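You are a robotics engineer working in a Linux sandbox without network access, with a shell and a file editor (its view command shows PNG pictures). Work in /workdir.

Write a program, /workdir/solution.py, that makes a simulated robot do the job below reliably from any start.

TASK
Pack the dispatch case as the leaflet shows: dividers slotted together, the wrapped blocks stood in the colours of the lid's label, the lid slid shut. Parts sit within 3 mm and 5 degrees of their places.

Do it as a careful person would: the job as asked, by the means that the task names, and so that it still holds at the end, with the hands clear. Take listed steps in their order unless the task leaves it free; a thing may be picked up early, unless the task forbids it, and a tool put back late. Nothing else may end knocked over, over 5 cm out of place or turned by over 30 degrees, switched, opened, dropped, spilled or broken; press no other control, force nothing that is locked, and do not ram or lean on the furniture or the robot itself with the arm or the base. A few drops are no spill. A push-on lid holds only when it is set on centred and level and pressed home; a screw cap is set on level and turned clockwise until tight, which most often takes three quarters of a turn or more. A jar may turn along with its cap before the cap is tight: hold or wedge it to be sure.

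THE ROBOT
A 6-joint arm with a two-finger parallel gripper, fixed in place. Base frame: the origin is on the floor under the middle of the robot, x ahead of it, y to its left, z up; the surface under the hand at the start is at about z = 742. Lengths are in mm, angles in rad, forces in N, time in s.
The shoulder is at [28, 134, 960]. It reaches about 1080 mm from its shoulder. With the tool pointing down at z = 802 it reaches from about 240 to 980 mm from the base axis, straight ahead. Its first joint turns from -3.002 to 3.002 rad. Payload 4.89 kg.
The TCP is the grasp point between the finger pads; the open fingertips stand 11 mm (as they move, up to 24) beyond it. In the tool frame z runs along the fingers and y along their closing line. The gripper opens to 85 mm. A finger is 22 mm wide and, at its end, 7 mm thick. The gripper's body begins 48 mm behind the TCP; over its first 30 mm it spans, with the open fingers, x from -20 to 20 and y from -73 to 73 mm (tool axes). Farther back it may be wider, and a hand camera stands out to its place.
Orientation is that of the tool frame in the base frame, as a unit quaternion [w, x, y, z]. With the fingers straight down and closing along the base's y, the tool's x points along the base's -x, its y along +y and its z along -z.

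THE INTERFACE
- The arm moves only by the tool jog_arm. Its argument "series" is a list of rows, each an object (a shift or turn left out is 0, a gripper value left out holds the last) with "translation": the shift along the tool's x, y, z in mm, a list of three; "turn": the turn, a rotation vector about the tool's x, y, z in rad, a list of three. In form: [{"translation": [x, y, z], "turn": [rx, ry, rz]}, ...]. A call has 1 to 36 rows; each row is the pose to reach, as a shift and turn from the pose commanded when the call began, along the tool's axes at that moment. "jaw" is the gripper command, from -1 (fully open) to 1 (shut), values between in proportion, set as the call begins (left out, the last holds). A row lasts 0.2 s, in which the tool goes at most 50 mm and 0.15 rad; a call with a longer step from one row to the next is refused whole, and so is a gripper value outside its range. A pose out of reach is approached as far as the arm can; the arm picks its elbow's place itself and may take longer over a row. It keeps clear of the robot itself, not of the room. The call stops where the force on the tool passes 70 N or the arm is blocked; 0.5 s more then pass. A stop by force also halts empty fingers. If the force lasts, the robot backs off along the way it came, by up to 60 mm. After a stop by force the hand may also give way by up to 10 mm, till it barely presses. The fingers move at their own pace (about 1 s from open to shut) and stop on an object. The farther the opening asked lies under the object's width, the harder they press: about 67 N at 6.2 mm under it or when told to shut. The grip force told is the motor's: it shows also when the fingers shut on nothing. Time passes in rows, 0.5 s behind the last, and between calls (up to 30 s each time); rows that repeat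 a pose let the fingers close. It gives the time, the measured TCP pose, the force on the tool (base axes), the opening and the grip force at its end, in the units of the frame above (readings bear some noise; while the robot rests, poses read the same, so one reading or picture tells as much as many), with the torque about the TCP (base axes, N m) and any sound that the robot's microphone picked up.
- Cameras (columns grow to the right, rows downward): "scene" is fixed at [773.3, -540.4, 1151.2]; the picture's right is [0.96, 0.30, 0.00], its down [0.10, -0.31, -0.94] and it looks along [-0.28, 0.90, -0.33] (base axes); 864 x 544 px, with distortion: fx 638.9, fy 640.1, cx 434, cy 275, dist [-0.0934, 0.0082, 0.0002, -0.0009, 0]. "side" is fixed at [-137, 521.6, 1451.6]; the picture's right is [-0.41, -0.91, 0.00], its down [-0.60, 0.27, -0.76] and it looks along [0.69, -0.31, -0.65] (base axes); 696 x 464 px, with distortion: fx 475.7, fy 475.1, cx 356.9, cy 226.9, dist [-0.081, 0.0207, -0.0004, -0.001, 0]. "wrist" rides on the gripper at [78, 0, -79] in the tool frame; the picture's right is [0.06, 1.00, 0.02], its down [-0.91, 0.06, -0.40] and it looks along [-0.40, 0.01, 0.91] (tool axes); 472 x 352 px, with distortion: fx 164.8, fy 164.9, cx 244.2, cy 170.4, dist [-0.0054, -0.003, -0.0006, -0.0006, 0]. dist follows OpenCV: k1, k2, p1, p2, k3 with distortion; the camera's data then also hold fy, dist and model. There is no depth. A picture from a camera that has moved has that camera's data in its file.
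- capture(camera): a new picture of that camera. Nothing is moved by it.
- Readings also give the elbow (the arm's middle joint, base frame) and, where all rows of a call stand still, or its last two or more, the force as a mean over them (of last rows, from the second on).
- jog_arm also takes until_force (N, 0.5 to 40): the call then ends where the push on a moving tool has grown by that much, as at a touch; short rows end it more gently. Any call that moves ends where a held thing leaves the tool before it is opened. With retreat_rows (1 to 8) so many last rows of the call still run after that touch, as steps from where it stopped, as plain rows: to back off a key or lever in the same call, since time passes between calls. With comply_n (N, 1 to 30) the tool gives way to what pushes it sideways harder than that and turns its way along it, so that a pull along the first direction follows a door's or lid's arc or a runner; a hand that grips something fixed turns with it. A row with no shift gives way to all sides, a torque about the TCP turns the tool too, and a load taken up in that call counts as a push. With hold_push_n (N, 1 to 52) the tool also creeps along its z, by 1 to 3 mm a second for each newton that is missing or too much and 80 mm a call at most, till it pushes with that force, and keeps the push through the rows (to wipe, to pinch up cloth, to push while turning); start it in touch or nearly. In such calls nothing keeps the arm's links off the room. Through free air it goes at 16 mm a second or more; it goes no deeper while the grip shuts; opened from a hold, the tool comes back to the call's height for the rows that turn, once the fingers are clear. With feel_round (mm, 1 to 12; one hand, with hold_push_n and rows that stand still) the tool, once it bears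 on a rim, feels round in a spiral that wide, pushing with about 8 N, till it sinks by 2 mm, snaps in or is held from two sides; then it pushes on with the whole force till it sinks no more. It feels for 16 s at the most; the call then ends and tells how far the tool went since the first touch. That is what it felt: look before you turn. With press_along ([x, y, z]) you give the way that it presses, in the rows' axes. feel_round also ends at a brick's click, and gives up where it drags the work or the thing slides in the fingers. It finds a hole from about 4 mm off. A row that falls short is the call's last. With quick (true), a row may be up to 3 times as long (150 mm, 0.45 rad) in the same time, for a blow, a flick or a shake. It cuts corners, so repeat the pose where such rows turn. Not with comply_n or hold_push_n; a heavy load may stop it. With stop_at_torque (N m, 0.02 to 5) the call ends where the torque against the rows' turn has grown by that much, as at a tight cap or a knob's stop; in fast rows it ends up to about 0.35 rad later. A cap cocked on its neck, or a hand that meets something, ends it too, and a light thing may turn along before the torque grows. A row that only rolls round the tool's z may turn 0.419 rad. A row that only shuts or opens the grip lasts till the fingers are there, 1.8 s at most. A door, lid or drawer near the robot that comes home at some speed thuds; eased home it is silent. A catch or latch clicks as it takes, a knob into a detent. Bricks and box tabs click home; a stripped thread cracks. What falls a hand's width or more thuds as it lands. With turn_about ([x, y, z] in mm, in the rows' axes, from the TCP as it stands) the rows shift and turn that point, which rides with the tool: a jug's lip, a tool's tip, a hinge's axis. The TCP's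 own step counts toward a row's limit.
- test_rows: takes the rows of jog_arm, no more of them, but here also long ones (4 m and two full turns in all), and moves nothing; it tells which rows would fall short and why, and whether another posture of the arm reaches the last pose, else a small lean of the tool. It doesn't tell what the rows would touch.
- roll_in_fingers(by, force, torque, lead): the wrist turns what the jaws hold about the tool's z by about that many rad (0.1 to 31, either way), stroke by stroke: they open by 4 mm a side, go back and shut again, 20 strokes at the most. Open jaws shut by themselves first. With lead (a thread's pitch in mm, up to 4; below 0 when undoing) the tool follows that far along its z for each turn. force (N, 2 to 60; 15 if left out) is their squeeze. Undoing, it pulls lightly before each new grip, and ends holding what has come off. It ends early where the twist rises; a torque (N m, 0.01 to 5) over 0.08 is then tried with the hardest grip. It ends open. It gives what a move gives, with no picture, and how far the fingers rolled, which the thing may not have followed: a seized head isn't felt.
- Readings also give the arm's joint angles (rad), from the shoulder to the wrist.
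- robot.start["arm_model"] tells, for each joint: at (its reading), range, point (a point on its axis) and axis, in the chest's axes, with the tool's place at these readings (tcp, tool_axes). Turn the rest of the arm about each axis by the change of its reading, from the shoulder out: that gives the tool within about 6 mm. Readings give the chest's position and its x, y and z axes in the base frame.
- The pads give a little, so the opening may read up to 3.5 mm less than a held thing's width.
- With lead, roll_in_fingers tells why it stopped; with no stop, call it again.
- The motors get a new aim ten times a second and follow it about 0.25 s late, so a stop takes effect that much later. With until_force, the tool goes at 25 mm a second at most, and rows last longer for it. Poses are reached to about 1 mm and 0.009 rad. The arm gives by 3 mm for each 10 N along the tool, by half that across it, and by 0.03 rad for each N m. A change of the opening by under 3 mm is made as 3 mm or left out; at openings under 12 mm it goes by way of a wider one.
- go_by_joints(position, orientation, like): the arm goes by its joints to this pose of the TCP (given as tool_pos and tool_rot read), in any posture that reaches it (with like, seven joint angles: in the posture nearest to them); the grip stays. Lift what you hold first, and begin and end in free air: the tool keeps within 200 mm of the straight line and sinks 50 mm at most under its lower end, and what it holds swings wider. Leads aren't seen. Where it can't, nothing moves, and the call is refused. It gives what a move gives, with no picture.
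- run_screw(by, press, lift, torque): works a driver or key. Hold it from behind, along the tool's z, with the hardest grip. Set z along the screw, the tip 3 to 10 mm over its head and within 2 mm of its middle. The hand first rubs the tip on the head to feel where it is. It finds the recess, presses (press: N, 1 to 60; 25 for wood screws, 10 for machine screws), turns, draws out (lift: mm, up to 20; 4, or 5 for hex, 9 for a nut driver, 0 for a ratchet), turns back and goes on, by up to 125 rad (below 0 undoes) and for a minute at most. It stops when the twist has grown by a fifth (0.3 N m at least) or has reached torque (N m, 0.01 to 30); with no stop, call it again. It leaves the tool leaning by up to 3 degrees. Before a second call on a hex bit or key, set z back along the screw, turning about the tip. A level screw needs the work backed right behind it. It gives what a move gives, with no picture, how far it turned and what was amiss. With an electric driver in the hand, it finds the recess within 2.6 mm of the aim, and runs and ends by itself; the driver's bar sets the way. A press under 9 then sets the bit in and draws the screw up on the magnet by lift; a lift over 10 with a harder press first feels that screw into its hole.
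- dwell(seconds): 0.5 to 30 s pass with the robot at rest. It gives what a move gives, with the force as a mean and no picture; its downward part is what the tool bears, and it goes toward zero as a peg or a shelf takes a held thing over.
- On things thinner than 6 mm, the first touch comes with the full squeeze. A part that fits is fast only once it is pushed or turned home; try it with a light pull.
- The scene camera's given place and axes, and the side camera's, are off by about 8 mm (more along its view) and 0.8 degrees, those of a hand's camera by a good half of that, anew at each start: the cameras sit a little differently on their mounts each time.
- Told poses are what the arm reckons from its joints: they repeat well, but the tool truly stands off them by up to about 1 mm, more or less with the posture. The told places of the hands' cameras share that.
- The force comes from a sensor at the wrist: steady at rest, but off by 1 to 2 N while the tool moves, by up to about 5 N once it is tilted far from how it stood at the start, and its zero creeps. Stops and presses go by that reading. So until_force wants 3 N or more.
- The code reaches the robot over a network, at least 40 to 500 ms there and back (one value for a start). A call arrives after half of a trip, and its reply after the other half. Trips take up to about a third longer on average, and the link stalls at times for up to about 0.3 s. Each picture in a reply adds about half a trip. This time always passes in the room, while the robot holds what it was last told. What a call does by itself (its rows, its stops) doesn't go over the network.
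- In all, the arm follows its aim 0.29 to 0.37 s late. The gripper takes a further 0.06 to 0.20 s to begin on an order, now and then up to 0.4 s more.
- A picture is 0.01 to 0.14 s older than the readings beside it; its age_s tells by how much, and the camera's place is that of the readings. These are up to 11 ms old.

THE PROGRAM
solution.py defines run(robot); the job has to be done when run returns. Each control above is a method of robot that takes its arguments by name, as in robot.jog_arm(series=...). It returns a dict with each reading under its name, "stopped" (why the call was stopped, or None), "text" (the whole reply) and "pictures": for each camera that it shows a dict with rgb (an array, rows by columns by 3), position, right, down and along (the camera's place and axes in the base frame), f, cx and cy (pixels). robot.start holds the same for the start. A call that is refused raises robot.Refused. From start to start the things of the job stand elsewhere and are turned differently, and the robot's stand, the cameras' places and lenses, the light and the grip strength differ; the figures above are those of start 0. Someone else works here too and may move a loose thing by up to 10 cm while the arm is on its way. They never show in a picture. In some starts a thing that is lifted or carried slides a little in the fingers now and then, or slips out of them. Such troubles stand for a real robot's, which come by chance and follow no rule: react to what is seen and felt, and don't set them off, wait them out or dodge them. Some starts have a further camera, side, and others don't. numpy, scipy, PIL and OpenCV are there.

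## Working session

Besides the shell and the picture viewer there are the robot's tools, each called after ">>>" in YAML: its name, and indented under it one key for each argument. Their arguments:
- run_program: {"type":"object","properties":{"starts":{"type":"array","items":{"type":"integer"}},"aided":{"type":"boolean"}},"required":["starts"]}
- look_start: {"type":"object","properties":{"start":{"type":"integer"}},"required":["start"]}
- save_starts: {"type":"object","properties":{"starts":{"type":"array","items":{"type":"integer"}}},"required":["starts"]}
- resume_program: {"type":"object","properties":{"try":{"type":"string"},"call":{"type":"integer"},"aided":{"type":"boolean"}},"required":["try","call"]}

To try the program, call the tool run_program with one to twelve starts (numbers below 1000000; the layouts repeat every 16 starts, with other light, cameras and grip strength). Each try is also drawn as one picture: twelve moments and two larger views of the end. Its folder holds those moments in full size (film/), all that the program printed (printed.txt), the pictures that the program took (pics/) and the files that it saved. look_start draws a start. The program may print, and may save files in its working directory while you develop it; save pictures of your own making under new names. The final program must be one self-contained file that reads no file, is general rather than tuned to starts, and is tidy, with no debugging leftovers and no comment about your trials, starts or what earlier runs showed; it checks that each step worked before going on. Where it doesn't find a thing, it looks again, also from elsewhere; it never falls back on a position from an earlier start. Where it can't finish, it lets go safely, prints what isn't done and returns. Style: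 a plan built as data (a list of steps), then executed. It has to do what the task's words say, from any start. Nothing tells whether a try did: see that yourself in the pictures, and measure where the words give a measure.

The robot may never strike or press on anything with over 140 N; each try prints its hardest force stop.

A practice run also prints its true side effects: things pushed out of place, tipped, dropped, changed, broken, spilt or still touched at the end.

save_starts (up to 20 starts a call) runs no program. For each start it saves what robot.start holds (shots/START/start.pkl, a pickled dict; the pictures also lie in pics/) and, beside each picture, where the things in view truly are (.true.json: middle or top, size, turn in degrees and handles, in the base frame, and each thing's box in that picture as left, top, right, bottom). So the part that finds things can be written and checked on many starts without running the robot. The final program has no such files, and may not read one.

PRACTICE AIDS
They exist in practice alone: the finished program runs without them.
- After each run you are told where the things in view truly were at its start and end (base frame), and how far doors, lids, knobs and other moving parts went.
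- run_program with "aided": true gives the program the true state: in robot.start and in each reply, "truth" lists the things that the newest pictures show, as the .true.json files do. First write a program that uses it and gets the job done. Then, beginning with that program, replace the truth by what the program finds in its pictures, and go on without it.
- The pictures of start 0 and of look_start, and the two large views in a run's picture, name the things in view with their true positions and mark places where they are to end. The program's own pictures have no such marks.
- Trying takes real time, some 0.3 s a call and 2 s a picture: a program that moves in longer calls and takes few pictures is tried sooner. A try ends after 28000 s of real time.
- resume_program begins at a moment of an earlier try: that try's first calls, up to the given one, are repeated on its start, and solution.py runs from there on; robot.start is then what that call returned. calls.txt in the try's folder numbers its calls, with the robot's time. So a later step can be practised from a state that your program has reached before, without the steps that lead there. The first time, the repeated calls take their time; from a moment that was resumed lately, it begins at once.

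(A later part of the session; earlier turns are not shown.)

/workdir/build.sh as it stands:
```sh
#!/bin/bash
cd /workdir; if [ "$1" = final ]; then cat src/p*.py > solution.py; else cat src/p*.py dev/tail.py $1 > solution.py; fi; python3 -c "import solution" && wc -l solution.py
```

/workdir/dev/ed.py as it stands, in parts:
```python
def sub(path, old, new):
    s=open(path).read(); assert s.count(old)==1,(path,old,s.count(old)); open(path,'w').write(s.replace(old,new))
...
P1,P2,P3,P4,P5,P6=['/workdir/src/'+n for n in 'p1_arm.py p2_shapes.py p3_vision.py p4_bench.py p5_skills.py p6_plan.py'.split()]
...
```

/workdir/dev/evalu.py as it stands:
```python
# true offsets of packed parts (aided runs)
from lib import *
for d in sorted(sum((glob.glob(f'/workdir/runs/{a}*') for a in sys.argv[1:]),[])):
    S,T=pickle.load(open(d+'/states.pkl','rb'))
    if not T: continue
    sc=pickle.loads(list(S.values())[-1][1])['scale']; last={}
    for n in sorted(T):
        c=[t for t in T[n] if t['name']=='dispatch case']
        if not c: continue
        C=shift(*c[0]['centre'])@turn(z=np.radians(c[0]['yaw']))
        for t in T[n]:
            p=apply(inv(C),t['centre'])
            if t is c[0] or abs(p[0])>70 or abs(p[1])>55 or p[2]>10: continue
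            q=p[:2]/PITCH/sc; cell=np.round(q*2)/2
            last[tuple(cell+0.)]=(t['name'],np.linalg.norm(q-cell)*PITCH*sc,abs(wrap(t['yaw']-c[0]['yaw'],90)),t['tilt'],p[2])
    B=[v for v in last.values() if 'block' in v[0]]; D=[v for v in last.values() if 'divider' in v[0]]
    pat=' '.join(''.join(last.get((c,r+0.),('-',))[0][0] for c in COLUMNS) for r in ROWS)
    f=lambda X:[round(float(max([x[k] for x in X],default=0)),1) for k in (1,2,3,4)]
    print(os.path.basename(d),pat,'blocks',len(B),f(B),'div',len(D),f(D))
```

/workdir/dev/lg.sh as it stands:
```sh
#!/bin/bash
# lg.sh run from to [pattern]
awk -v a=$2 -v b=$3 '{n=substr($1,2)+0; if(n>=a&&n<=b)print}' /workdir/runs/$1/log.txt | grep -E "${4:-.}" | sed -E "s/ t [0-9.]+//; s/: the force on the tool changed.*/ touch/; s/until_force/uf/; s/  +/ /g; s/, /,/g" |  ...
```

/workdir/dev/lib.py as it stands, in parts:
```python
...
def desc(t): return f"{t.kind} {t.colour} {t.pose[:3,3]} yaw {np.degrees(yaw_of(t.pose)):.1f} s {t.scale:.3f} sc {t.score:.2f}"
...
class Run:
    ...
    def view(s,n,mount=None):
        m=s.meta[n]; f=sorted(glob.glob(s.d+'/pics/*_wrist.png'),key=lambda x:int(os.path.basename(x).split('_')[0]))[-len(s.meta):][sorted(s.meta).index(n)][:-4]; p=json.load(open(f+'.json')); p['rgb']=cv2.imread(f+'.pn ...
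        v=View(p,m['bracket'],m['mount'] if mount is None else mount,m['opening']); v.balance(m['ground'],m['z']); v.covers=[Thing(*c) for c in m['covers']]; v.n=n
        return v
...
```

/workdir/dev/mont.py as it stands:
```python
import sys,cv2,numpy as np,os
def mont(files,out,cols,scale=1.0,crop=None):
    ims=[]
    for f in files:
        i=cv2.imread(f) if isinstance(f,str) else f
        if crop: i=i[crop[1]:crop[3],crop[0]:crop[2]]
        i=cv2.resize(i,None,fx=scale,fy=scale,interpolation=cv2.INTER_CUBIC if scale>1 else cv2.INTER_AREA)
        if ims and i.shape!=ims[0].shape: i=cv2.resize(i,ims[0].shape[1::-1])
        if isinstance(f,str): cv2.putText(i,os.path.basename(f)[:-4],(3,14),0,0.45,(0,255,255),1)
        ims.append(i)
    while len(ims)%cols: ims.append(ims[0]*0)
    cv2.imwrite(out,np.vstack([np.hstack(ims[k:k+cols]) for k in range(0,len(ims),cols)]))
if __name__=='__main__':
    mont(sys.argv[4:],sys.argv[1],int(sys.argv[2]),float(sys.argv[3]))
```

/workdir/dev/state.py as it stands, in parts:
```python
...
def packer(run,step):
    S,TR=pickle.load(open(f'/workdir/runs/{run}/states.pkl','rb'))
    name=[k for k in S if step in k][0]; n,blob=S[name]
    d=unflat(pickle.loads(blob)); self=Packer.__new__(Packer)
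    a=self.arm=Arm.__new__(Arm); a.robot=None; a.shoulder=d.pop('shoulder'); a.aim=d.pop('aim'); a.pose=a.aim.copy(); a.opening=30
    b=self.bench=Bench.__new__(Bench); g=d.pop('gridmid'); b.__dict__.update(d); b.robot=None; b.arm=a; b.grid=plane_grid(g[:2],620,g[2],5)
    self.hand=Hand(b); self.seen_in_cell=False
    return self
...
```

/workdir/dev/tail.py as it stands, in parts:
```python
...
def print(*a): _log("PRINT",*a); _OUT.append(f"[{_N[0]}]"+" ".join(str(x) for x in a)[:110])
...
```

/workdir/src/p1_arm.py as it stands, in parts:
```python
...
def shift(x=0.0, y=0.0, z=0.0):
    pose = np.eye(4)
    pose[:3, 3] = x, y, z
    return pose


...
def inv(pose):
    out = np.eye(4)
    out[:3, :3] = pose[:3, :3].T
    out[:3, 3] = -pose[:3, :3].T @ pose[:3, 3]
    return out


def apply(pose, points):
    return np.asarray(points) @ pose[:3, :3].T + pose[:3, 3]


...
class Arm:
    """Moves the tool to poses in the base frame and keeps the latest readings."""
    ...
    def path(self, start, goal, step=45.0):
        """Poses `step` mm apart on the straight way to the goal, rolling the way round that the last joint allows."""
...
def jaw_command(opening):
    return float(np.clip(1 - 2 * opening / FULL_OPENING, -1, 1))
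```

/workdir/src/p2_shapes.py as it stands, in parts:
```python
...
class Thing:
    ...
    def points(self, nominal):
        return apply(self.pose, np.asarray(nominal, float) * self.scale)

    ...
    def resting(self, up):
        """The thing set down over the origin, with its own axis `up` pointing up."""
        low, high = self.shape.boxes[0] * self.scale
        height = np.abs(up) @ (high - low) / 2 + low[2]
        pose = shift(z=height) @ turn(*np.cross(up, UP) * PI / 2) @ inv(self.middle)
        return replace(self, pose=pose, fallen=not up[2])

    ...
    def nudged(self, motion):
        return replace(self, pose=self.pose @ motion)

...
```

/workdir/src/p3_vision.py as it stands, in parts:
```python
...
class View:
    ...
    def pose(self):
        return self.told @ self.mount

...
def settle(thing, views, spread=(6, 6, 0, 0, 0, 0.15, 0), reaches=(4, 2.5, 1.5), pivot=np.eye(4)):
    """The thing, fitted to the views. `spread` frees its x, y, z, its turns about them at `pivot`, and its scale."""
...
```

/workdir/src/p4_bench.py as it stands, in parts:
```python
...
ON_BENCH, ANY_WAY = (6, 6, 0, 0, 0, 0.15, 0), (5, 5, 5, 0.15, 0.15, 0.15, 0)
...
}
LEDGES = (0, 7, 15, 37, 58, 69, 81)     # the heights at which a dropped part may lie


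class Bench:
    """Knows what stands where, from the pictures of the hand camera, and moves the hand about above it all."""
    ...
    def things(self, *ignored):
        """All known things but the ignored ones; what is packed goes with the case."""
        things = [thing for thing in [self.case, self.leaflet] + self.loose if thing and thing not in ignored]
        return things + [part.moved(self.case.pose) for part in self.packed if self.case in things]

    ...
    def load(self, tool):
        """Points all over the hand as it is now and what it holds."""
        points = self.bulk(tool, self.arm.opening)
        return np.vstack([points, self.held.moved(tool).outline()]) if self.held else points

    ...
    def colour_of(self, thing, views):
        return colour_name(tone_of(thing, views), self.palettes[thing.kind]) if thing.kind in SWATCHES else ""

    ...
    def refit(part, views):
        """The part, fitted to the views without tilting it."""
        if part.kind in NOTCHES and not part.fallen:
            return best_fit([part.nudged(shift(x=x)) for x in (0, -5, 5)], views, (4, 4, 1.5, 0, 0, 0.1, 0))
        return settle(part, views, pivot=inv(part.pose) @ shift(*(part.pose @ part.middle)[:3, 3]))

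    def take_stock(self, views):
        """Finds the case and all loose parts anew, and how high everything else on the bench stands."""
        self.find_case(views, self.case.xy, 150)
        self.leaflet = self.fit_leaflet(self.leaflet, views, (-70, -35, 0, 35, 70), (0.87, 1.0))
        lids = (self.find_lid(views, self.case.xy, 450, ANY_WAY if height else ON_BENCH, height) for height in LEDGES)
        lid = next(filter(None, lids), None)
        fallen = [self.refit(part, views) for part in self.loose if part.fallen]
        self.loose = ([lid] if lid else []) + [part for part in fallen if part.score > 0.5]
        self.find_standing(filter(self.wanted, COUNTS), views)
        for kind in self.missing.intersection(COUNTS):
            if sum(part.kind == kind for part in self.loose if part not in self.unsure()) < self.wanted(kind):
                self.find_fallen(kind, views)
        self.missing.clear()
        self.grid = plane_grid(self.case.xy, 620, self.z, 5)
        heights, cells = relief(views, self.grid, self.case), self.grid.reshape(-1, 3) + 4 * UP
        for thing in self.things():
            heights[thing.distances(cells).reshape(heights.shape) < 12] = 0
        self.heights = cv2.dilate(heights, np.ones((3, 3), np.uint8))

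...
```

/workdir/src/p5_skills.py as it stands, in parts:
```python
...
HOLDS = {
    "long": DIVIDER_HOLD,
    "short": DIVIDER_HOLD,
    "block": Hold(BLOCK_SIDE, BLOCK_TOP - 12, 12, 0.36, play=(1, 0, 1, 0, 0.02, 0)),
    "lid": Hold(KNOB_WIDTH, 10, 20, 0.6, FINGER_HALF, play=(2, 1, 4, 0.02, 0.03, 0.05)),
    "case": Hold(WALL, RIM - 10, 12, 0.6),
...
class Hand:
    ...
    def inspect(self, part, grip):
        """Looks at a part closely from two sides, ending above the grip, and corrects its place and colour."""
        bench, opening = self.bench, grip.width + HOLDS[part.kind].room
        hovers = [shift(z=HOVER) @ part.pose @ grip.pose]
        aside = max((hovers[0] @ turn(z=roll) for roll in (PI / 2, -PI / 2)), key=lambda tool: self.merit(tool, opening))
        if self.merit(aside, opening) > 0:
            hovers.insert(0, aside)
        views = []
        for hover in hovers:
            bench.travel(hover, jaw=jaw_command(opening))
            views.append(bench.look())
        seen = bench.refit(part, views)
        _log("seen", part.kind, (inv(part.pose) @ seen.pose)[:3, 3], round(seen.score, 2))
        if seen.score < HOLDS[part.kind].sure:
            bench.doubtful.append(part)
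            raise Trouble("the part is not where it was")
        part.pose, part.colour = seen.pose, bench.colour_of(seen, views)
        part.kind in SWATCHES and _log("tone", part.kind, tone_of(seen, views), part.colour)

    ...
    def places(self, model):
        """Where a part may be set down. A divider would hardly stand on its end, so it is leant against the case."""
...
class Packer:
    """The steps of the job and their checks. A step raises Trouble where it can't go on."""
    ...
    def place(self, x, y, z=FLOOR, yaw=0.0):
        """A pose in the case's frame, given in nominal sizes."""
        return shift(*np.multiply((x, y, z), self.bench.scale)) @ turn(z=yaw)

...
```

```bash
cd /workdir && cat dev/show.py dev/lib.py dev/state.py dev/ed.py dev/mkresume.py
```

```text
from lib import *
# show.py k cols crop run:n,n ...
k=int(sys.argv[1]); cols=int(sys.argv[2]); crop=int(sys.argv[3]); ims=[]
for a in sys.argv[4:]:
    name,ns=a.split(':'); R=Run(name)
    for n in map(int,ns.split(',')):
        v=R.view(n); im=draw(v,R.things(n) or v.covers,k,False)
        if crop:
            c=v.pixels(apply(inv(v.pose)@v.tool,(25,0,45))); x=int(np.clip(c[0]-crop,0,472-2*crop)); y=int(np.clip(c[1]-crop,0,352-2*crop))
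            im=im[y*k:(y+2*crop)*k,x*k:(x+2*crop)*k].copy()
        cv2.putText(im,f'{name[9:]}:{n}',(3,14),0,.5,(0,255,255),1); ims.append(im)
mont(ims,'/workdir/dev/a.png',cols)
import glob,sys,time,pickle
sys.path.insert(0,'/workdir/dev')
for f in sorted(glob.glob('/workdir/src/p*.py')): exec(compile(open(f).read(),f,'exec'))
from mont import mont
np.set_printoptions(precision=2,suppress=True,linewidth=200)
def draw(view,things,k=2,mask=True):
    im=cv2.resize(view.rgb[...,::-1].astype('u1'),None,fx=k,fy=k,interpolation=cv2.INTER_CUBIC)
    if mask:
        m=cv2.resize(view.free.astype('u1'),None,fx=k,fy=k); cv2.drawContours(im,cv2.findContours(m,cv2.RETR_LIST,1)[0],-1,(255,0,0),1)
    for t in things:
        P=t.points(t.shape.points); uv,s=view.shows(apply(inv(view.pose),P)); s&=~t.hides(view.pose[:3,3],P)
        for u in ((uv[s]+.5)*k-.5).round().astype(int): cv2.circle(im,tuple(map(int,u)),0 if k<3 else 1,(0,255,0),-1)
    return im
def desc(t): return f"{t.kind} {t.colour} {t.pose[:3,3]} yaw {np.degrees(yaw_of(t.pose)):.1f} s {t.scale:.3f} sc {t.score:.2f}"
def load7(s):
    C=pickle.load(open('/workdir/dev/cal.pkl','rb'))
    T,log=pickle.load(open(f'/workdir/runs/007_start{s}/data.pkl','rb'))
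    mount,lp,cp,sc=C[s]; br=inv(log[0][2])@told_pose(log[0][1])
    V=[View(p,br,mount,op) for tag,p,tool,op,aim in log]
    lid,case=Thing('lid',lp,sc),Thing('case',cp,sc)
    ring=lid.points([[(*(unit(a)*(115,95)),0) for a in np.linspace(0,2*PI,60)]])
    g=np.median(np.vstack([t[k] for t,k in (v.tones(ring) for v in V[:1]+V[10:14])]),0)
    for v in V: v.balance(g,cp[2,3]); v.covers=[case]
    return T,V,lid,case
import json,os
class Run:
    def __init__(s,name):
        s.d=f'/workdir/runs/{name}'; s.meta,s.fits=pickle.load(open(s.d+'/views.pkl','rb'))
    def view(s,n,mount=None):
        m=s.meta[n]; f=sorted(glob.glob(s.d+'/pics/*_wrist.png'),key=lambda x:int(os.path.basename(x).split('_')[0]))[-len(s.meta):][sorted(s.meta).index(n)][:-4]; p=json.load(open(f+'.json')); p['rgb']=cv2.imread(f+'.png')[...,::-1]
        v=View(p,m['bracket'],m['mount'] if mount is None else mount,m['opening']); v.balance(m['ground'],m['z']); v.covers=[Thing(*c) for c in m['covers']]; v.n=n
        return v
    def things(s,n): return [Thing(k,p,sc,score,*r) for m,k,p,sc,score,by,*r in s.fits if m==n]
    def by(s,*names): return [n for n,m in s.meta.items() if m['by'] in names]
from lib import *
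def unflat(x):
    if isinstance(x,tuple) and x and x[0]=='THING': return Thing(**x[1])
    if isinstance(x,list): return [unflat(y) for y in x]
    if isinstance(x,dict): return {k:unflat(v) for k,v in x.items()}
    return x
def packer(run,step):
    S,TR=pickle.load(open(f'/workdir/runs/{run}/states.pkl','rb'))
    name=[k for k in S if step in k][0]; n,blob=S[name]
    d=unflat(pickle.loads(blob)); self=Packer.__new__(Packer)
    a=self.arm=Arm.__new__(Arm); a.robot=None; a.shoulder=d.pop('shoulder'); a.aim=d.pop('aim'); a.pose=a.aim.copy(); a.opening=30
    b=self.bench=Bench.__new__(Bench); g=d.pop('gridmid'); b.__dict__.update(d); b.robot=None; b.arm=a; b.grid=plane_grid(g[:2],620,g[2],5)
    self.hand=Hand(b); self.seen_in_cell=False
    return self
def topmap(b,extra=(),k=3):
    im=cv2.applyColorMap(np.uint8(b.heights*1.7),cv2.COLORMAP_BONE); im=cv2.resize(im,None,fx=k,fy=k,interpolation=cv2.INTER_NEAREST)
    for ts,c in ((b.things(),(0,255,0)),(extra,(0,0,255))):
        for t in ts:
            P=t.outline() if isinstance(t,Thing) else t
            for u in (((P[:,:2]-b.grid[0,0,:2])/5+.5)*k).astype(int): cv2.circle(im,tuple(map(int,u)),0,c,-1)
    return im[::-1]
def sub(path, old, new):
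    s=open(path).read(); assert s.count(old)==1,(path,old,s.count(old)); open(path,'w').write(s.replace(old,new))
def between(path, a, b, new):
    s=open(path).read(); i=s.index(a); j=s.index(b,i) if b else len(s); open(path,'w').write(s[:i]+new+s[j:])
P1,P2,P3,P4,P5,P6=['/workdir/src/'+n for n in 'p1_arm.py p2_shapes.py p3_vision.py p4_bench.py p5_skills.py p6_plan.py'.split()]
TAIL='/workdir/dev/tail.py'
# mkresume.py RUN "step name" [last step name] -> dev/resume.py ; prints call
import sys,pickle,base64,zlib
S,_=pickle.load(open(f'/workdir/runs/{sys.argv[1]}/states.pkl','rb'))
name=[k for k in S if sys.argv[2] in k][0]; n,blob=S[name]; count=int(sys.argv[3]) if len(sys.argv)>3 else 99
open('/workdir/dev/resume.py','w').write(f'''
import base64 as _b64, zlib as _zl
def _unflat(x):
    if isinstance(x,tuple) and x and x[0]=='THING': return Thing(**x[1])
    if isinstance(x,list): return [_unflat(y) for y in x]
    if isinstance(x,dict): return {{k:_unflat(v) for k,v in x.items()}}
    return x
def _init(self,robot):
    d=_unflat(_pickle.loads(_zl.decompress(_b64.b64decode({base64.b64encode(zlib.compress(blob))!r}))))
    a=self.arm=Arm.__new__(Arm); a.robot=robot; a.shoulder=d.pop('shoulder'); a.aim=d.pop('aim'); a.read(robot.dwell(seconds=0.5))
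    b=self.bench=Bench.__new__(Bench); g=d.pop('gridmid'); b.__dict__.update(d); b.robot=robot; b.arm=a; b.grid=plane_grid(g[:2],620,g[2],5)
    self.hand=Hand(b); self.seen_in_cell=False
Packer.__init__=_init
_plan2=plan
def plan():
    s=_plan2(); i=[x[0] for x in s].index({name!r}); return s[i:i+{count}]
''')
print(name,n)
```

```bash
cd /workdir/dev && python3 show.py 3 2 110 027_start70:153,159,161,177
```

```text
Traceback (most recent call last):
  File "/workdir/dev/show.py", line 7, in <module>
    v=R.view(n); im=draw(v,R.things(n) or v.covers,k,False)
  File "/workdir/dev/lib.py", line 30, in view
    m=s.meta[n]; f=sorted(glob.glob(s.d+'/pics/*_wrist.png'),key=lambda x:int(os.path.basename(x).split('_')[0]))[-len(s.meta):][sorted(s.meta).index(n)][:-4]; p=json.load(open(f+'.json')); p['rgb']=cv2.imread(f+'.png')[...,::-1]
      ~~~~~~^^^
KeyError: 177
```

View /workdir/dev/a.png

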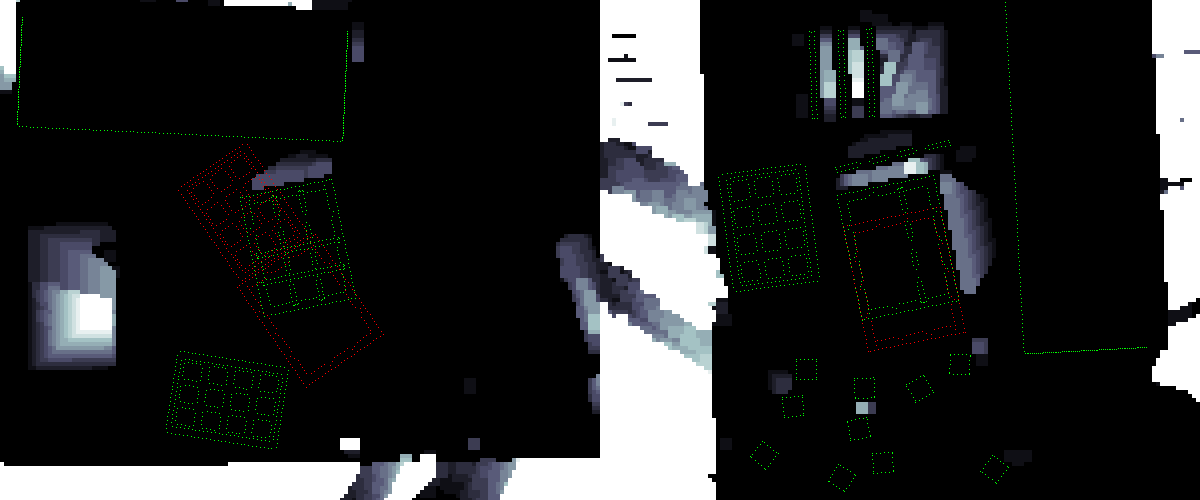

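```bash
cd /workdir/dev && python3 show.py 3 2 110 027_start70:153,159,161,147
```

```text
(no output)
```

View /workdir/dev/a.png

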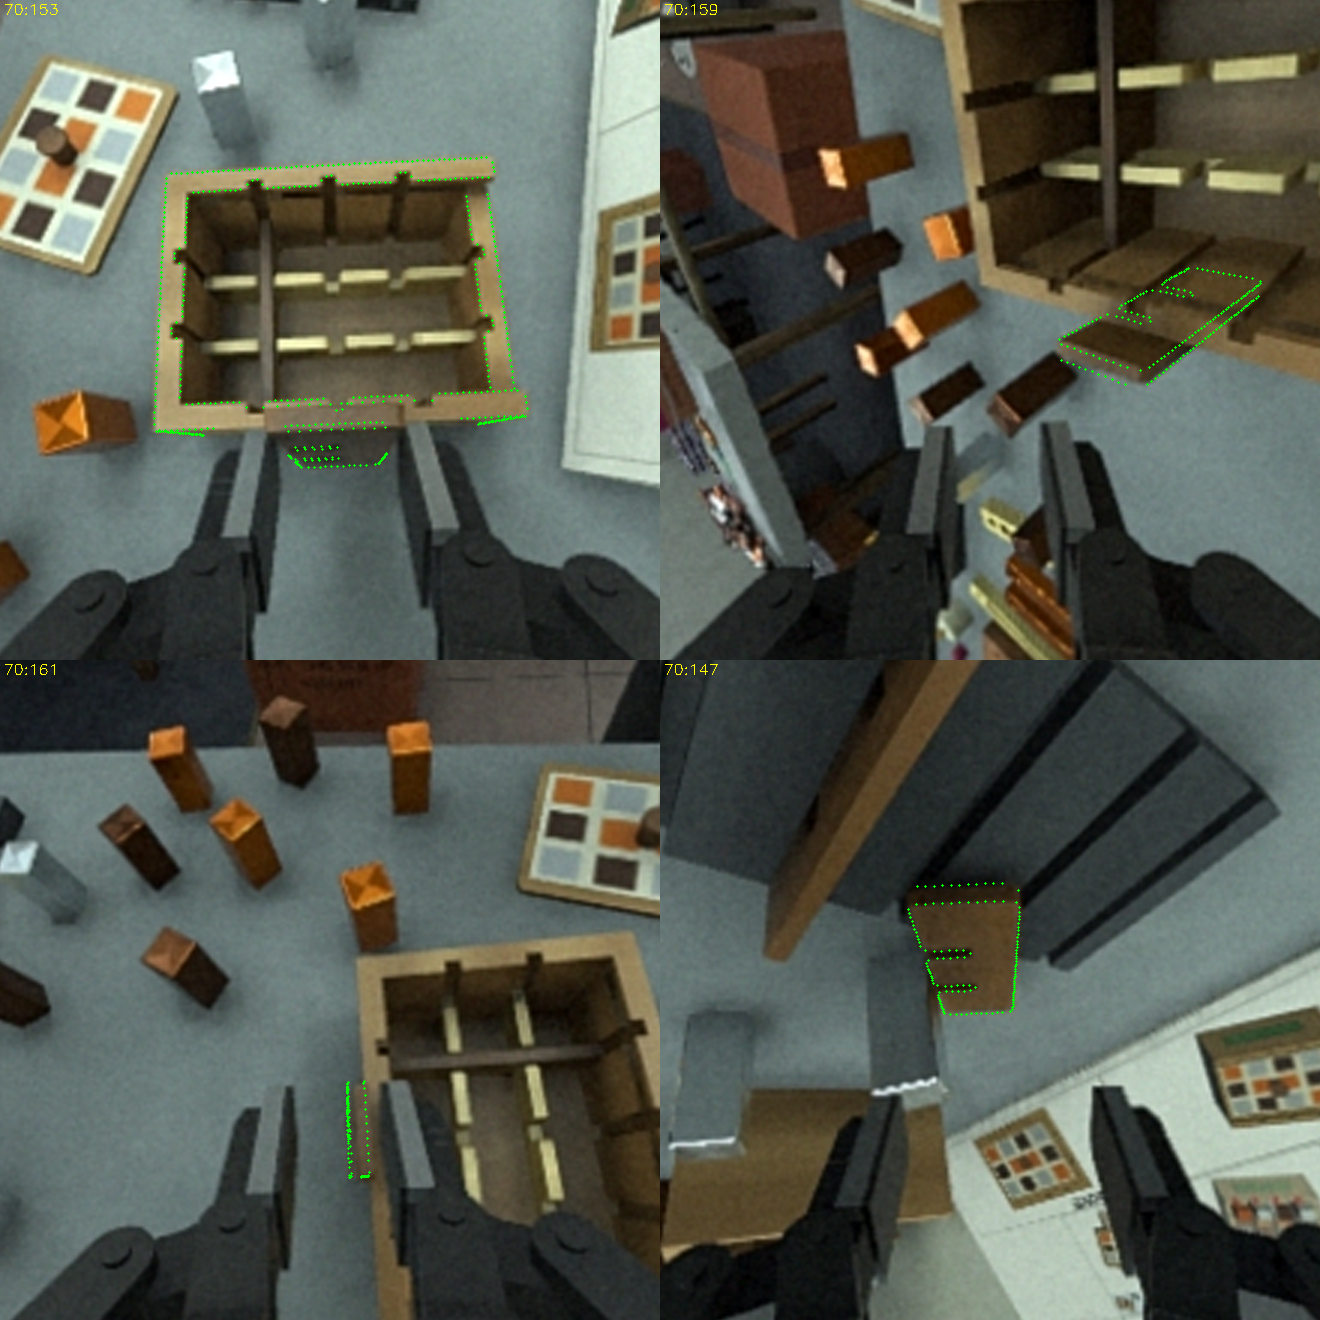

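```bash
cd /workdir/dev && cat > t20.py <<'E'
from state import *
R=Run('027_start70')
p=R.things(161)[0]; print(desc(p), p.fallen)
ns=sorted(R.meta); 
sweeps=[[n for n in ns if a<=n<=b] for a,b in ((162,180),(210,229),(231,250))]
P=packer('027_start70','short divider 3'); b=P.bench
for sw in sweeps:
    V=[R.view(n) for n in sw]; print(sw)
    print('there',Bench.refit(p,V).score, settle(p,V,ANY_WAY,pivot=p.middle).score, b.colour_of(p,V))
    pl=P.hand.places(p.resting((1,0,0)))
    print(np.array([settle(q,V,ANY_WAY,pivot=p.middle).score for q in pl]))
V=[R.view(n) for n in (159,161)]
for d in (-45,45):
    q=p.nudged(shift(z=d)); print('absent',Bench.refit(q,V).score)
E
python3 t20.py; cd ..; grep -h "seen \(short\|long\)" runs/02[0-7]*/log.txt | awk '{print $NF}' | sort -n | head -30 | tr '\n' ' '
```

```text
short brown [344.56 636.16 798.49] yaw -79.1 s 0.972 sc 0.42 True
[164, 166, 168, 170, 172, 174, 176, 178, 180]
there 0.48426232378462464 0.6553118343654488 brown
[0.15 0.16 0.22 0.21 0.65 0.56 0.22 0.24 0.15 0.15 0.17 0.15 0.17 0.16 0.16 0.19 0.22 0.18 0.2  0.2  0.3  0.25 0.18 0.18 0.19 0.19 0.19 0.18 0.18 0.22]
[210, 213, 215, 217, 219, 221, 223, 225, 227, 229]
there 0.5824910444007536 0.7674727751393166 brown
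[0.18 0.19 0.29 0.31 0.77 0.65 0.25 0.23 0.17 0.23 0.16 0.16 0.18 0.19 0.17 0.17 0.19 0.2  0.22 0.19 0.24 0.2  0.26 0.25 0.23 0.21 0.2  0.2  0.16 0.18]
[231, 234, 236, 238, 240, 242, 244, 246, 248, 250]
there 0.4780141659651938 0.6561505131822792 brown
[0.17 0.16 0.44 0.42 0.66 0.59 0.25 0.23 0.14 0.14 0.14 0.13 0.16 0.16 0.16 0.17 0.21 0.21 0.16 0.17 0.27 0.23 0.22 0.2  0.19 0.19 0.19 0.2  0.16 0.18]
absent 0.17912809519058356
absent 0.1963674248747949
0.02 0.15 0.39 0.4 0.42 0.57 0.69 0.69 0.72 0.75 0.79 0.79 0.8 0.8 0.8 0.8 0.8 0.81 0.81 0.82 0.83 0.83 0.83 0.83 0.83 0.83 0.84 0.84 0.84 0.85 
```

```bash
cd /workdir && dev/lg.sh 027_start27 30 36 'STOCK|short|long' 150; dev/lg.sh 027_start27 129 152 'STOCK|short|long' 150;  dev/lg.sh 027_start27 378 396 '' 180 | grep -v dwell
```

```text
[32] STOCK 27.2 z 735.4 scale 0.973 mount [-1.15 0.2 1.66] [-3.02 -3.13 1.45]
[32] short brown [355.46 442.22 738.49] 137.3 1.0 0.69
[32] short brown [402.04 491.63 738.78] 137.3 1.0 0.67
[32] long cream [378.98 466.72 739.11] 137.4 1.0 0.67
[32] long cream [425.03 516.68 738.89] 137.3 1.0 0.66
[36] feel 1389 21 {'uf': 5} [534.9,367.5,836.9] F [0.4,0.5,1.0] T [-0.06,0.01,0.02] op 0.0 26.6 stopped in row 15 touch
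[129] PRINT short proud -0.4
[129] ===== slot in short divider 3
[129] PRINT slot in short divider 3: no such part is to be seen
[148] STOCK 18.9 z 733.6 scale 0.973 mount [-0.97 -0.62 3.34] [-3.02 -3.13 1.45]
[148] short brown [333.06 416.99 736.78] 137.3 1.0 0.59
[150] fit divider_is_seated short [609.04 296.12 741.35] 46.3 d [0. 0.01 0. ] [0. 0. 0.] sc 0.08
[150] ===== slot in short divider 3
[379] TRUTH copper wrapped block [572.0,332.0,856.0] 46.0 [827.0,884.0]
[379] travel 818 17 [572.4,332.2,896.9] F [0.5,0.2,-0.3] T [0.02,0.07,0.04] op 24.1 2.7 
[380] fit check_case case [584.54 319.64 733.56] -43.7 d [-0.09 0.32 0. ] [ 0. 0. -1.] sc 0.79
[383] fit check_held block copper [570.84 331.06 828.78] -133.8 d [1.33 0. 1.93] [ -0. -27. -0.] sc 0.46
[383] error [ 0.48 -0.58 10.16] [ 3.1 -6.15 -2.1 ]
[384] TRUTH copper wrapped block [572.0,332.0,846.0] 47.0 [818.0,875.0]
[384] correct 183 5 {'uf': 6} [572.3,332.1,887.4] F [0.59,-0.1,-0.42] T [0.02,0.09,0.02] op 24.1 2.7 
[385] fit check_case case [584.13 319.62 733.56] -43.7 d [-0.29 -0.3 0. ] [ 0. 0. -0.] sc 0.78
[388] fit check_held block copper [571.65 331.95 816.63] -133.3 d [ 0.19 -0. -0.4 ] [-0. 1. -0.] sc 0.59
[388] error [ 0.39 -0.64 0.35] [-1.8 1.47 6.6 ]
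[389] correct 183 3 {'uf': 6} [573.5,331.3,887.3] F [0.46,0.59,-0.55] T [-0.07,0.04,0.03] op 24.1 3.0 
[390] TRUTH copper wrapped block [573.0,331.0,804.0] 46.0 [775.0,832.0]
[390] SLID block [ 0.6 0. -4.4] 1
[390] stand_block 1502 22 {'uf': 5} [573.6,331.8,842.0] F [0.2,-0.4,-0.6] T [0.08,0.0,0.04] op 24.1 2.7 stopped in row 18 touch
[391] TRUTH copper wrapped block [572.0,330.0,849.0] 46.0 [821.0,878.0]
[391] stand_block 1504 5 [572.6,330.6,887.8] F [0.6,0.1,-0.5] T [0.0,0.06,0.02] op 24.1 2.9 
[391] PRINT stand block 2 of row 2: the block doesn't go in
[392] TRUTH copper wrapped block [573.0,330.0,871.0] 46.0 [843.0,900.0]
[392] rise 803 1 [572.9,330.4,909.2] F [0.9,0.4,-0.9] T [-0.03,0.1,0.02] op 24.1 2.8 
[396] TRUTH copper wrapped block [447.0,411.0,886.0] -44.0 [858.0,915.0]
[396] travel 818 16 [447.3,411.0,924.5] F [0.66,0.16,-0.31] T [0.04,0.07,0.02] op 24.1 3.3 
```

```bash
cd /workdir/dev && cat > t20.py <<'E'
from state import *
R=Run('027_start70')
p=R.things(161)[0]
ns=sorted(R.meta); 
def d(q): return f"{(q.pose@q.middle)[:3,3]} x {q.pose[:3,0]} y {q.pose[:3,1]} top {q.points([(53,0,16.5),(-53,0,16.5)]).round(1).tolist()} {q.score:.2f}"
print(d(p))
for sw in [[n for n in ns if a<=n<=b] for a,b in ((159,161),(162,180),(213,229))]:
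    V=[R.view(n) for n in sw]
    print(d(settle(p,V,ANY_WAY,pivot=p.middle)))
    print(d(settle(p,V,(2,3,3,.1,.05,.1,0),pivot=p.middle)))
E
python3 t20.py; python3 evalu.py 027
```

```text
[341.53 651.92 798.49] x [-0.12 -0.02  0.99] y [0.97 0.19 0.12] top [[335.5, 650.8, 849.7], [347.6, 653.1, 747.3]] 0.42
[342.88 647.28 795.42] x [-0.14  0.13  0.98] y [0.99 0.1  0.12] top [[335.9, 653.9, 846.1], [349.9, 640.7, 744.8]] 0.54
[343.   650.81 794.57] x [-0.12 -0.    0.99] y [0.98 0.17 0.12] top [[336.8, 650.6, 845.7], [349.2, 651.0, 743.4]] 0.62
[340.65 653.05 798.6 ] x [-0.15 -0.03  0.99] y [0.97 0.21 0.15] top [[333.2, 651.5, 849.6], [348.1, 654.6, 747.6]] 0.66
[340.66 653.04 798.6 ] x [-0.15 -0.03  0.99] y [0.97 0.21 0.15] top [[333.2, 651.5, 849.6], [348.1, 654.6, 747.6]] 0.66
[340.71 653.29 798.31] x [-0.14 -0.03  0.99] y [0.97 0.2  0.14] top [[333.4, 651.8, 849.3], [348.0, 654.7, 747.3]] 0.77
[340.71 653.28 798.31] x [-0.14 -0.03  0.99] y [0.97 0.2  0.14] top [[333.4, 651.8, 849.3], [348.0, 654.7, 747.3]] 0.77
027_start18 c-ds dccd sds- blocks 10 [2.6, 1.0, 0.0, -4.0] div 5 [1.4, 1.0, 0.0, -16.0]
027_start19 c-ds dccd sds- blocks 10 [2.3, 1.0, 0.0, -4.0] div 5 [1.3, 0.0, 0.0, -17.0]
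027_start21 csds dccd -ds- blocks 10 [2.5, 1.0, 0.0, -4.0] div 5 [1.6, 1.0, 0.0, -16.0]
027_start26 csd- d-cd sdsc blocks 10 [2.8, 0.0, 0.0, -4.0] div 5 [1.4, 0.0, 0.0, -16.0]
027_start27 csds dc-d sd-c blocks 10 [2.2, 2.0, 0.0, -4.0] div 5 [0.8, 1.0, 0.0, -16.0]
027_start31 csds dccd -ds- blocks 10 [1.7, 1.0, 0.0, -4.0] div 5 [2.0, 1.0, 0.0, -16.0]
027_start41 csds dccd sd-- blocks 10 [1.4, 1.0, 0.0, -4.0] div 5 [1.4, 0.0, 0.0, -17.0]
027_start70 ---- ---- ---- blocks 0 [0.0, 0.0, 0.0, 0.0] div 4 [1.3, 0.0, 0.0, -16.0]
```

```bash
cd /workdir/dev && cat evalu.py; cat > t21.py <<'E'
from state import *
import re
allo=[]
for d in sorted(glob.glob('/workdir/runs/02[57]_*')):
    name=os.path.basename(d); R=Run(name); S,TR=pickle.load(open(d+'/states.pkl','rb'))
    out=[]
    for m,k,p,sc,score,by,col,f in R.fits:
        if by!='block_is_in': continue
        case=[x for x in R.fits if x[0]==m and x[1]=='case'][0]; C=case[2]
        v=R.view(m); T=v.tool
        n=max(k for k in TR if k<=m); tr=TR[n]
        bl=[t for t in tr if 'block' in t['name']]
        t=min(bl,key=lambda t:np.linalg.norm(np.array(t['centre'])[:2]-p[:2,3]))
        if np.linalg.norm(np.array(t['centre'])[:2]-p[:2,3])>10: continue
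        loc=apply(inv(C),t['centre'])[:2]; cell=np.array([np.floor(loc[0]/35/sc)+.5,np.round(loc[1]/35/sc)])*35*sc
        cw=apply(C,(*cell,0)); ct=[t for t in tr if 'case' in t['name']][0]
        e=np.array(t['centre'])-cw; e[2]=0; ec=np.array(ct['centre'])-C[:3,3]; ec[2]=0; ef=p[:3,3]-cw; ef[2]=0
        out.append([*(T[:3,:3].T@e)[:2],*(T[:3,:3].T@ec)[:2],*(T[:3,:3].T@ef)[:2],score])
    if out:
        out=np.array(out); print(name,len(out),'mean',out.mean(0),'sd',out.std(0)); allo.append(out)
a=np.vstack(allo); print(a.mean(0),a.std(0)); r=np.hypot(*(a[:,:2]-a[:,2:4]).T); print(np.percentile(r,[50,90,97,100]))
print(np.corrcoef(a[:,0],a[:,4])[0,1],np.corrcoef(a[:,1],a[:,5])[0,1])
E
python3 t21.py
```

```text
# true offsets of packed parts (aided runs)
from lib import *
for d in sorted(sum((glob.glob(f'/workdir/runs/{a}*') for a in sys.argv[1:]),[])):
    S,T=pickle.load(open(d+'/states.pkl','rb'))
    if not T: continue
    sc=pickle.loads(list(S.values())[-1][1])['scale']; last={}
    for n in sorted(T):
        c=[t for t in T[n] if t['name']=='dispatch case']
        if not c: continue
        C=shift(*c[0]['centre'])@turn(z=np.radians(c[0]['yaw']))
        for t in T[n]:
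            p=apply(inv(C),t['centre'])
            if t is c[0] or abs(p[0])>70 or abs(p[1])>55 or p[2]>10: continue
            q=p[:2]/PITCH/sc; cell=np.round(q*2)/2
            last[tuple(cell+0.)]=(t['name'],np.linalg.norm(q-cell)*PITCH*sc,abs(wrap(t['yaw']-c[0]['yaw'],90)),t['tilt'],p[2])
    B=[v for v in last.values() if 'block' in v[0]]; D=[v for v in last.values() if 'divider' in v[0]]
    pat=' '.join(''.join(last.get((c,r+0.),('-',))[0][0] for c in COLUMNS) for r in ROWS)
    f=lambda X:[round(float(max([x[k] for x in X],default=0)),1) for k in (1,2,3,4)]
    print(os.path.basename(d),pat,'blocks',len(B),f(B),'div',len(D),f(D))
025_start0 10 mean [ 0.03  0.65 -0.37  0.67  0.73  0.06  0.68] sd [0.67 0.62 0.51 0.12 0.42 0.52 0.13]
025_start1 10 mean [ 0.31  0.03 -0.16 -0.09  0.46  0.33  0.65] sd [0.37 0.73 0.2  0.14 0.55 0.73 0.1 ]
025_start13 10 mean [-0.04 -0.03  0.31 -0.27  0.25  0.35  0.67] sd [0.67 0.51 0.11 0.26 0.89 0.48 0.13]
025_start14 10 mean [-0.39 -0.01 -0.34 -0.22  0.19  0.28  0.68] sd [0.52 0.55 0.25 0.21 0.53 0.37 0.1 ]
025_start4 10 mean [-0.29 -0.44 -0.66 -0.44  0.46  0.07  0.68] sd [0.69 0.64 0.11 0.46 0.66 0.54 0.1 ]
025_start7 10 mean [-0.25  0.24  0.02 -0.59  0.1   0.51  0.63] sd [0.37 0.25 0.28 0.24 0.45 0.57 0.09]
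027_start18 10 mean [-0.25  0.54  0.13 -0.28 -0.03  0.83  0.67] sd [0.78 0.77 0.11 0.11 0.63 0.66 0.12]
027_start19 10 mean [-0.37 -0.27  0.07  0.3  -0.79 -0.43  0.58] sd [0.62 0.65 0.35 0.17 1.53 0.7  0.11]
027_start21 10 mean [-0.32  0.37  0.28 -0.01  0.3   0.29  0.61] sd [0.83 0.68 0.13 0.21 0.77 0.71 0.11]
027_start26 10 mean [-0.48  0.36  0.19  0.15 -0.19  0.42  0.64] sd [0.85 0.6  0.12 0.18 1.12 0.77 0.12]
027_start27 10 mean [-0.01 -0.53  0.1   0.48  0.26 -0.22  0.65] sd [0.49 0.73 0.36 0.22 1.17 0.5  0.11]
027_start31 10 mean [ 0.29  0.47  0.4  -0.2  -0.11  0.58  0.71] sd [0.69 0.38 0.17 0.17 0.98 0.52 0.13]
027_start41 10 mean [-0.29 -0.08 -0.13 -0.2  -0.26 -0.17  0.7 ] sd [0.53 0.44 0.18 0.23 0.6  0.66 0.09]
[-0.16  0.1  -0.01 -0.05  0.11  0.22  0.66] [0.68 0.7  0.39 0.41 0.93 0.69 0.12]
[0.82 1.58 1.94 3.25]
0.5573802148442332 0.6443831191239173
```

```bash
cd /workdir && grep -n "=====" runs/027_start26/log.txt | head -9; grep STOCK runs/027_start26/log.txt; dev/lg.sh 027_start26 150 200 '' 180 | grep -v dwell
```

```text
17:[0] ===== find the parts and read the label
60:[37] ===== slot in long divider 1
99:[60] ===== slot in long divider 2
140:[84] ===== slot in short divider 1
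178:[106] ===== slot in short divider 2
216:[129] ===== slot in short divider 3
254:[152] ===== stand block 1 of row 1
306:[190] ===== stand block 2 of row 1
357:[227] ===== stand block 3 of row 1
[32] STOCK 28.6 z 737.4 scale 0.986 mount [-1.4   1.12 -0.01] [-3.53  7.32  5.1 ]
[150] feel 1388 1 [325.9,715.1,854.3] F [0.0,1.1,-0.3] T [-0.11,0.01,-0.01] op 0.0 31.2 
[151] feel 1389 22 {'uf': 8} [326.0,715.5,802.5] F [0.0,1.0,0.2] T [-0.13,0.01,0.0] op 0.0 31.1 stopped in row 19 touch
[152] feel 1391 5 [325.9,715.7,863.0] F [-0.3,0.5,-0.8] T [-0.04,-0.05,-0.01] op 0.0 31.5 
[152] PRINT short proud -0.5
[152] ===== stand block 1 of row 1
[153] travel 818 21 {'jaw': 0.14} [500.0,598.1,861.9] F [0.2,0.7,0.3] T [-0.09,0.0,0.0] op 36.8 0.0 
[155] travel 818 20 {'jaw': 0.14} [499.8,598.3,861.7] F [-0.3,0.3,-0.1] T [-0.02,-0.04,0.0] op 36.8 0.1 
[156] fit inspect block copper [499.95 597.77 738.35] -100.5 d [0.15 0.1 0. ] [ 0. 0. -22.] sc 0.82
[156] seen block [0.15 0.1 0. ] 0.82
[156] tone block [-0.24 1.99] copper
[157] grasp 1185 4 [499.8,598.0,830.9] F [-0.1,0.3,-0.3] T [-0.02,-0.02,0.02] op 36.8 0.0 
[158] grasp 1185 6 {'uf': 6} [500.0,598.2,806.9] F [0.1,0.0,0.4] T [0.0,0.02,0.01] op 36.8 0.0 
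[159] close_on 1174 1 {'jaw': 0.42} [500.0,598.3,806.9] F [0.06,0.18,0.48] T [0.0,-0.02,0.01] op 25.0 0.2 
[160] close_on 1176 1 {'jaw': 0.33} [500.0,598.3,807.0] F [0.02,0.2,0.47] T [-0.03,0.03,0.02] op 28.8 0.0 
[161] close_on 1177 1 {'jaw': 0.44} [500.0,598.3,807.0] F [0.04,0.27,0.47] T [-0.04,-0.02,0.02] op 24.3 1.9 
[165] INHAND [-0.14 -0.1 -0.21] 0
[168] TRUTH copper wrapped block [500.0,598.0,787.0] -10.0 [759.0,816.0]
[168] lift 1196 3 [499.8,598.1,826.8] F [1.1,0.8,-1.1] T [-0.11,0.16,-0.02] op 24.3 1.7 
[172] TRUTH copper wrapped block [241.0,755.0,862.0] -3.0 [833.0,891.0]
[172] travel 818 15 [240.7,755.0,901.3] F [-0.2,1.1,-0.1] T [-0.12,-0.04,0.0] op 24.3 2.0 
[173] fit check_case case [291.27 717.17 738.35] -3.0 d [ 0.16 -0.08 0. ] [0. 0. 1.] sc 0.83
[176] fit check_held block copper [240.36 754.15 832.91] -92.9 d [0.55 0. 0.01] [-0. -9. -0.] sc 0.57
[176] error [ 0.16 -0.73 10.42] [4.72 3.25 0.39]
[177] TRUTH copper wrapped block [242.0,754.0,852.0] -3.0 [823.0,881.0]
[177] correct 183 5 {'uf': 6} [242.5,754.8,891.4] F [0.19,0.59,-0.54] T [-0.08,0.03,0.0] op 24.3 1.8 
[178] fit check_case case [291.28 717.27 738.35] -3.0 d [-0. 0.1 0. ] [ 0. 0. -0.] sc 0.81
[181] fit check_held block copper [241.92 754.23 822.97] -92.9 d [0.51 0. 0.04] [ 0. -8. 0.] sc 0.67
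[181] error [0.11 0.84 0.45] [4.5 3.52 0.65]
[182] correct 183 3 {'uf': 6} [240.8,754.8,891.3] F [0.01,0.73,-0.35] T [-0.02,0.01,-0.01] op 24.3 1.6 
[183] TRUTH copper wrapped block [241.0,755.0,805.0] -3.0 [776.0,833.0]
[183] stand_block 1502 16 {'uf': 5} [240.9,755.1,843.9] F [0.1,0.3,0.1] T [0.0,0.02,0.01] op 24.3 2.1 
[187] fit check_held block copper [240.39 754.24 775.91] -92.9 d [0.56 0. 0.41] [ 0. -3. 0.] sc 0.77
[188] TRUTH copper wrapped block [240.0,756.0,775.0] -3.0 [746.0,804.0]
[188] let_go 1204 1 {'jaw': 0.33} [240.9,755.1,844.1] F [0.38,0.28,0.19] T [-0.02,0.1,0.01] op 28.5 0.1 
[189] stand_block 1508 6 [240.6,754.8,899.2] F [-0.4,1.3,-1.6] T [-0.15,-0.05,0.0] op 28.5 0.1 
[190] fit check_case case [291.53 717.02 738.35] -3.0 d [ 0.26 -0.23 0. ] [0. 0. 1.] sc 0.83
[190] fit block_is_in block copper [240.17 755.1 746.23] -3.8 d [-1.5 0.89 0. ] [ 0. 0. -14.] sc 0.63
[190] block in 0.63 1.5
[190] ===== stand block 2 of row 1
[191] travel 818 16 {'jaw': 0.14} [634.7,673.9,861.2] F [-0.6,0.6,0.6] T [-0.05,-0.09,-0.01] op 36.5 0.1 
[193] travel 818 20 {'jaw': 0.14} [634.5,673.6,861.3] F [-0.3,0.3,0.2] T [-0.02,-0.05,0.01] op 36.5 0.1 
[194] fit inspect block silver [634.79 672.92 738.35] -156.4 d [0.17 0.21 0. ] [ 0. 0. -28.] sc 0.6
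[194] seen block [0.17 0.21 0. ] 0.6
[194] tone block [-0.29 0.08] silver
[195] grasp 1185 4 [634.6,673.6,830.2] F [-0.6,0.7,0.2] T [-0.1,-0.08,0.0] op 36.5 0.0 
[196] grasp 1185 6 {'uf': 6} [634.6,673.7,806.6] F [-0.2,-0.1,-0.7] T [0.02,0.0,0.01] op 36.5 0.0 
[197] close_on 1174 1 {'jaw': 0.42} [634.6,673.6,806.7] F [-0.1,0.13,-0.13] T [-0.02,0.01,0.01] op 25.0 0.7 
[198] close_on 1176 1 {'jaw': 0.33} [634.6,673.6,806.7] F [-0.09,0.16,-0.14] T [-0.02,-0.01,0.01] op 28.8 0.1 
[199] close_on 1177 1 {'jaw': 0.44} [634.6,673.6,806.7] F [-0.09,0.16,-0.17] T [-0.05,0.0,0.01] op 24.3 3.0 
```

```bash
cd /workdir && cp -r src old/src_027 && cd dev && python3 - <<'E'
from ed import *
sub(P5,"if seen.score < HOLDS[part.kind].sure:","if seen.score < (FALLEN_SURE if part.fallen else HOLDS[part.kind].sure):")
sub(P4,"[part for part in fallen if part.score > 0.5]","[part for part in fallen if part.score > FALLEN_SURE]")
sub(P4,"LEDGES = (0, 7, 15, 37, 58, 69, 81)     # the heights at which a dropped part may lie\n",
"LEDGES = (0, 7, 15, 37, 58, 69, 81)     # the heights at which a dropped part may lie\nFALLEN_SURE = 0.32                      # the least score of a fallen part that is still where it was found\n")
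E
cat first6.py; cat > drop.py <<'E'
# fault injection: lets go of parts on the way
import os as _os
_RNG=np.random.default_rng(int.from_bytes(_os.urandom(4),'big'))
_DROPPED=set(); _STEP=[None]; _ARMED=[False]
_KINDS=globals().get('_KINDS',('long','short')); _ROWS=globals().get('_ROWS',(2,16))
_hold_over=Packer.hold_over
def _ho(self,place,above):
    key=tuple(place[:2,3].round())
    if self.bench.held.kind in _KINDS and key not in _DROPPED:
        _DROPPED.add(key); _ARMED[0]=True
    return _hold_over(self,place,above)
Packer.hold_over=_ho
_fol=Arm.follow
def _follow(self,poses,**o):
    if _ARMED[0]:
        _ARMED[0]=False; k=min(int(_RNG.integers(*_ROWS)),len(poses)-2); op=self.opening
        print('INJECT',k,len(poses))
        if not _fol(self,poses[:k]): return False
        _fol(self,poses[k:k+2],jaw=jaw_command(op+10))
        _fol(self,[self.aim],jaw=jaw_command(op-0.5 if 22<op<27 else 0))
        return False
    return _fol(self,poses,**o)
Arm.follow=_follow
E
cd .. && ./build.sh "dev/first6.py dev/drop.py"
```

```text
_plan3=plan
def plan(): return _plan3()[:6]
1823 solution.py
```

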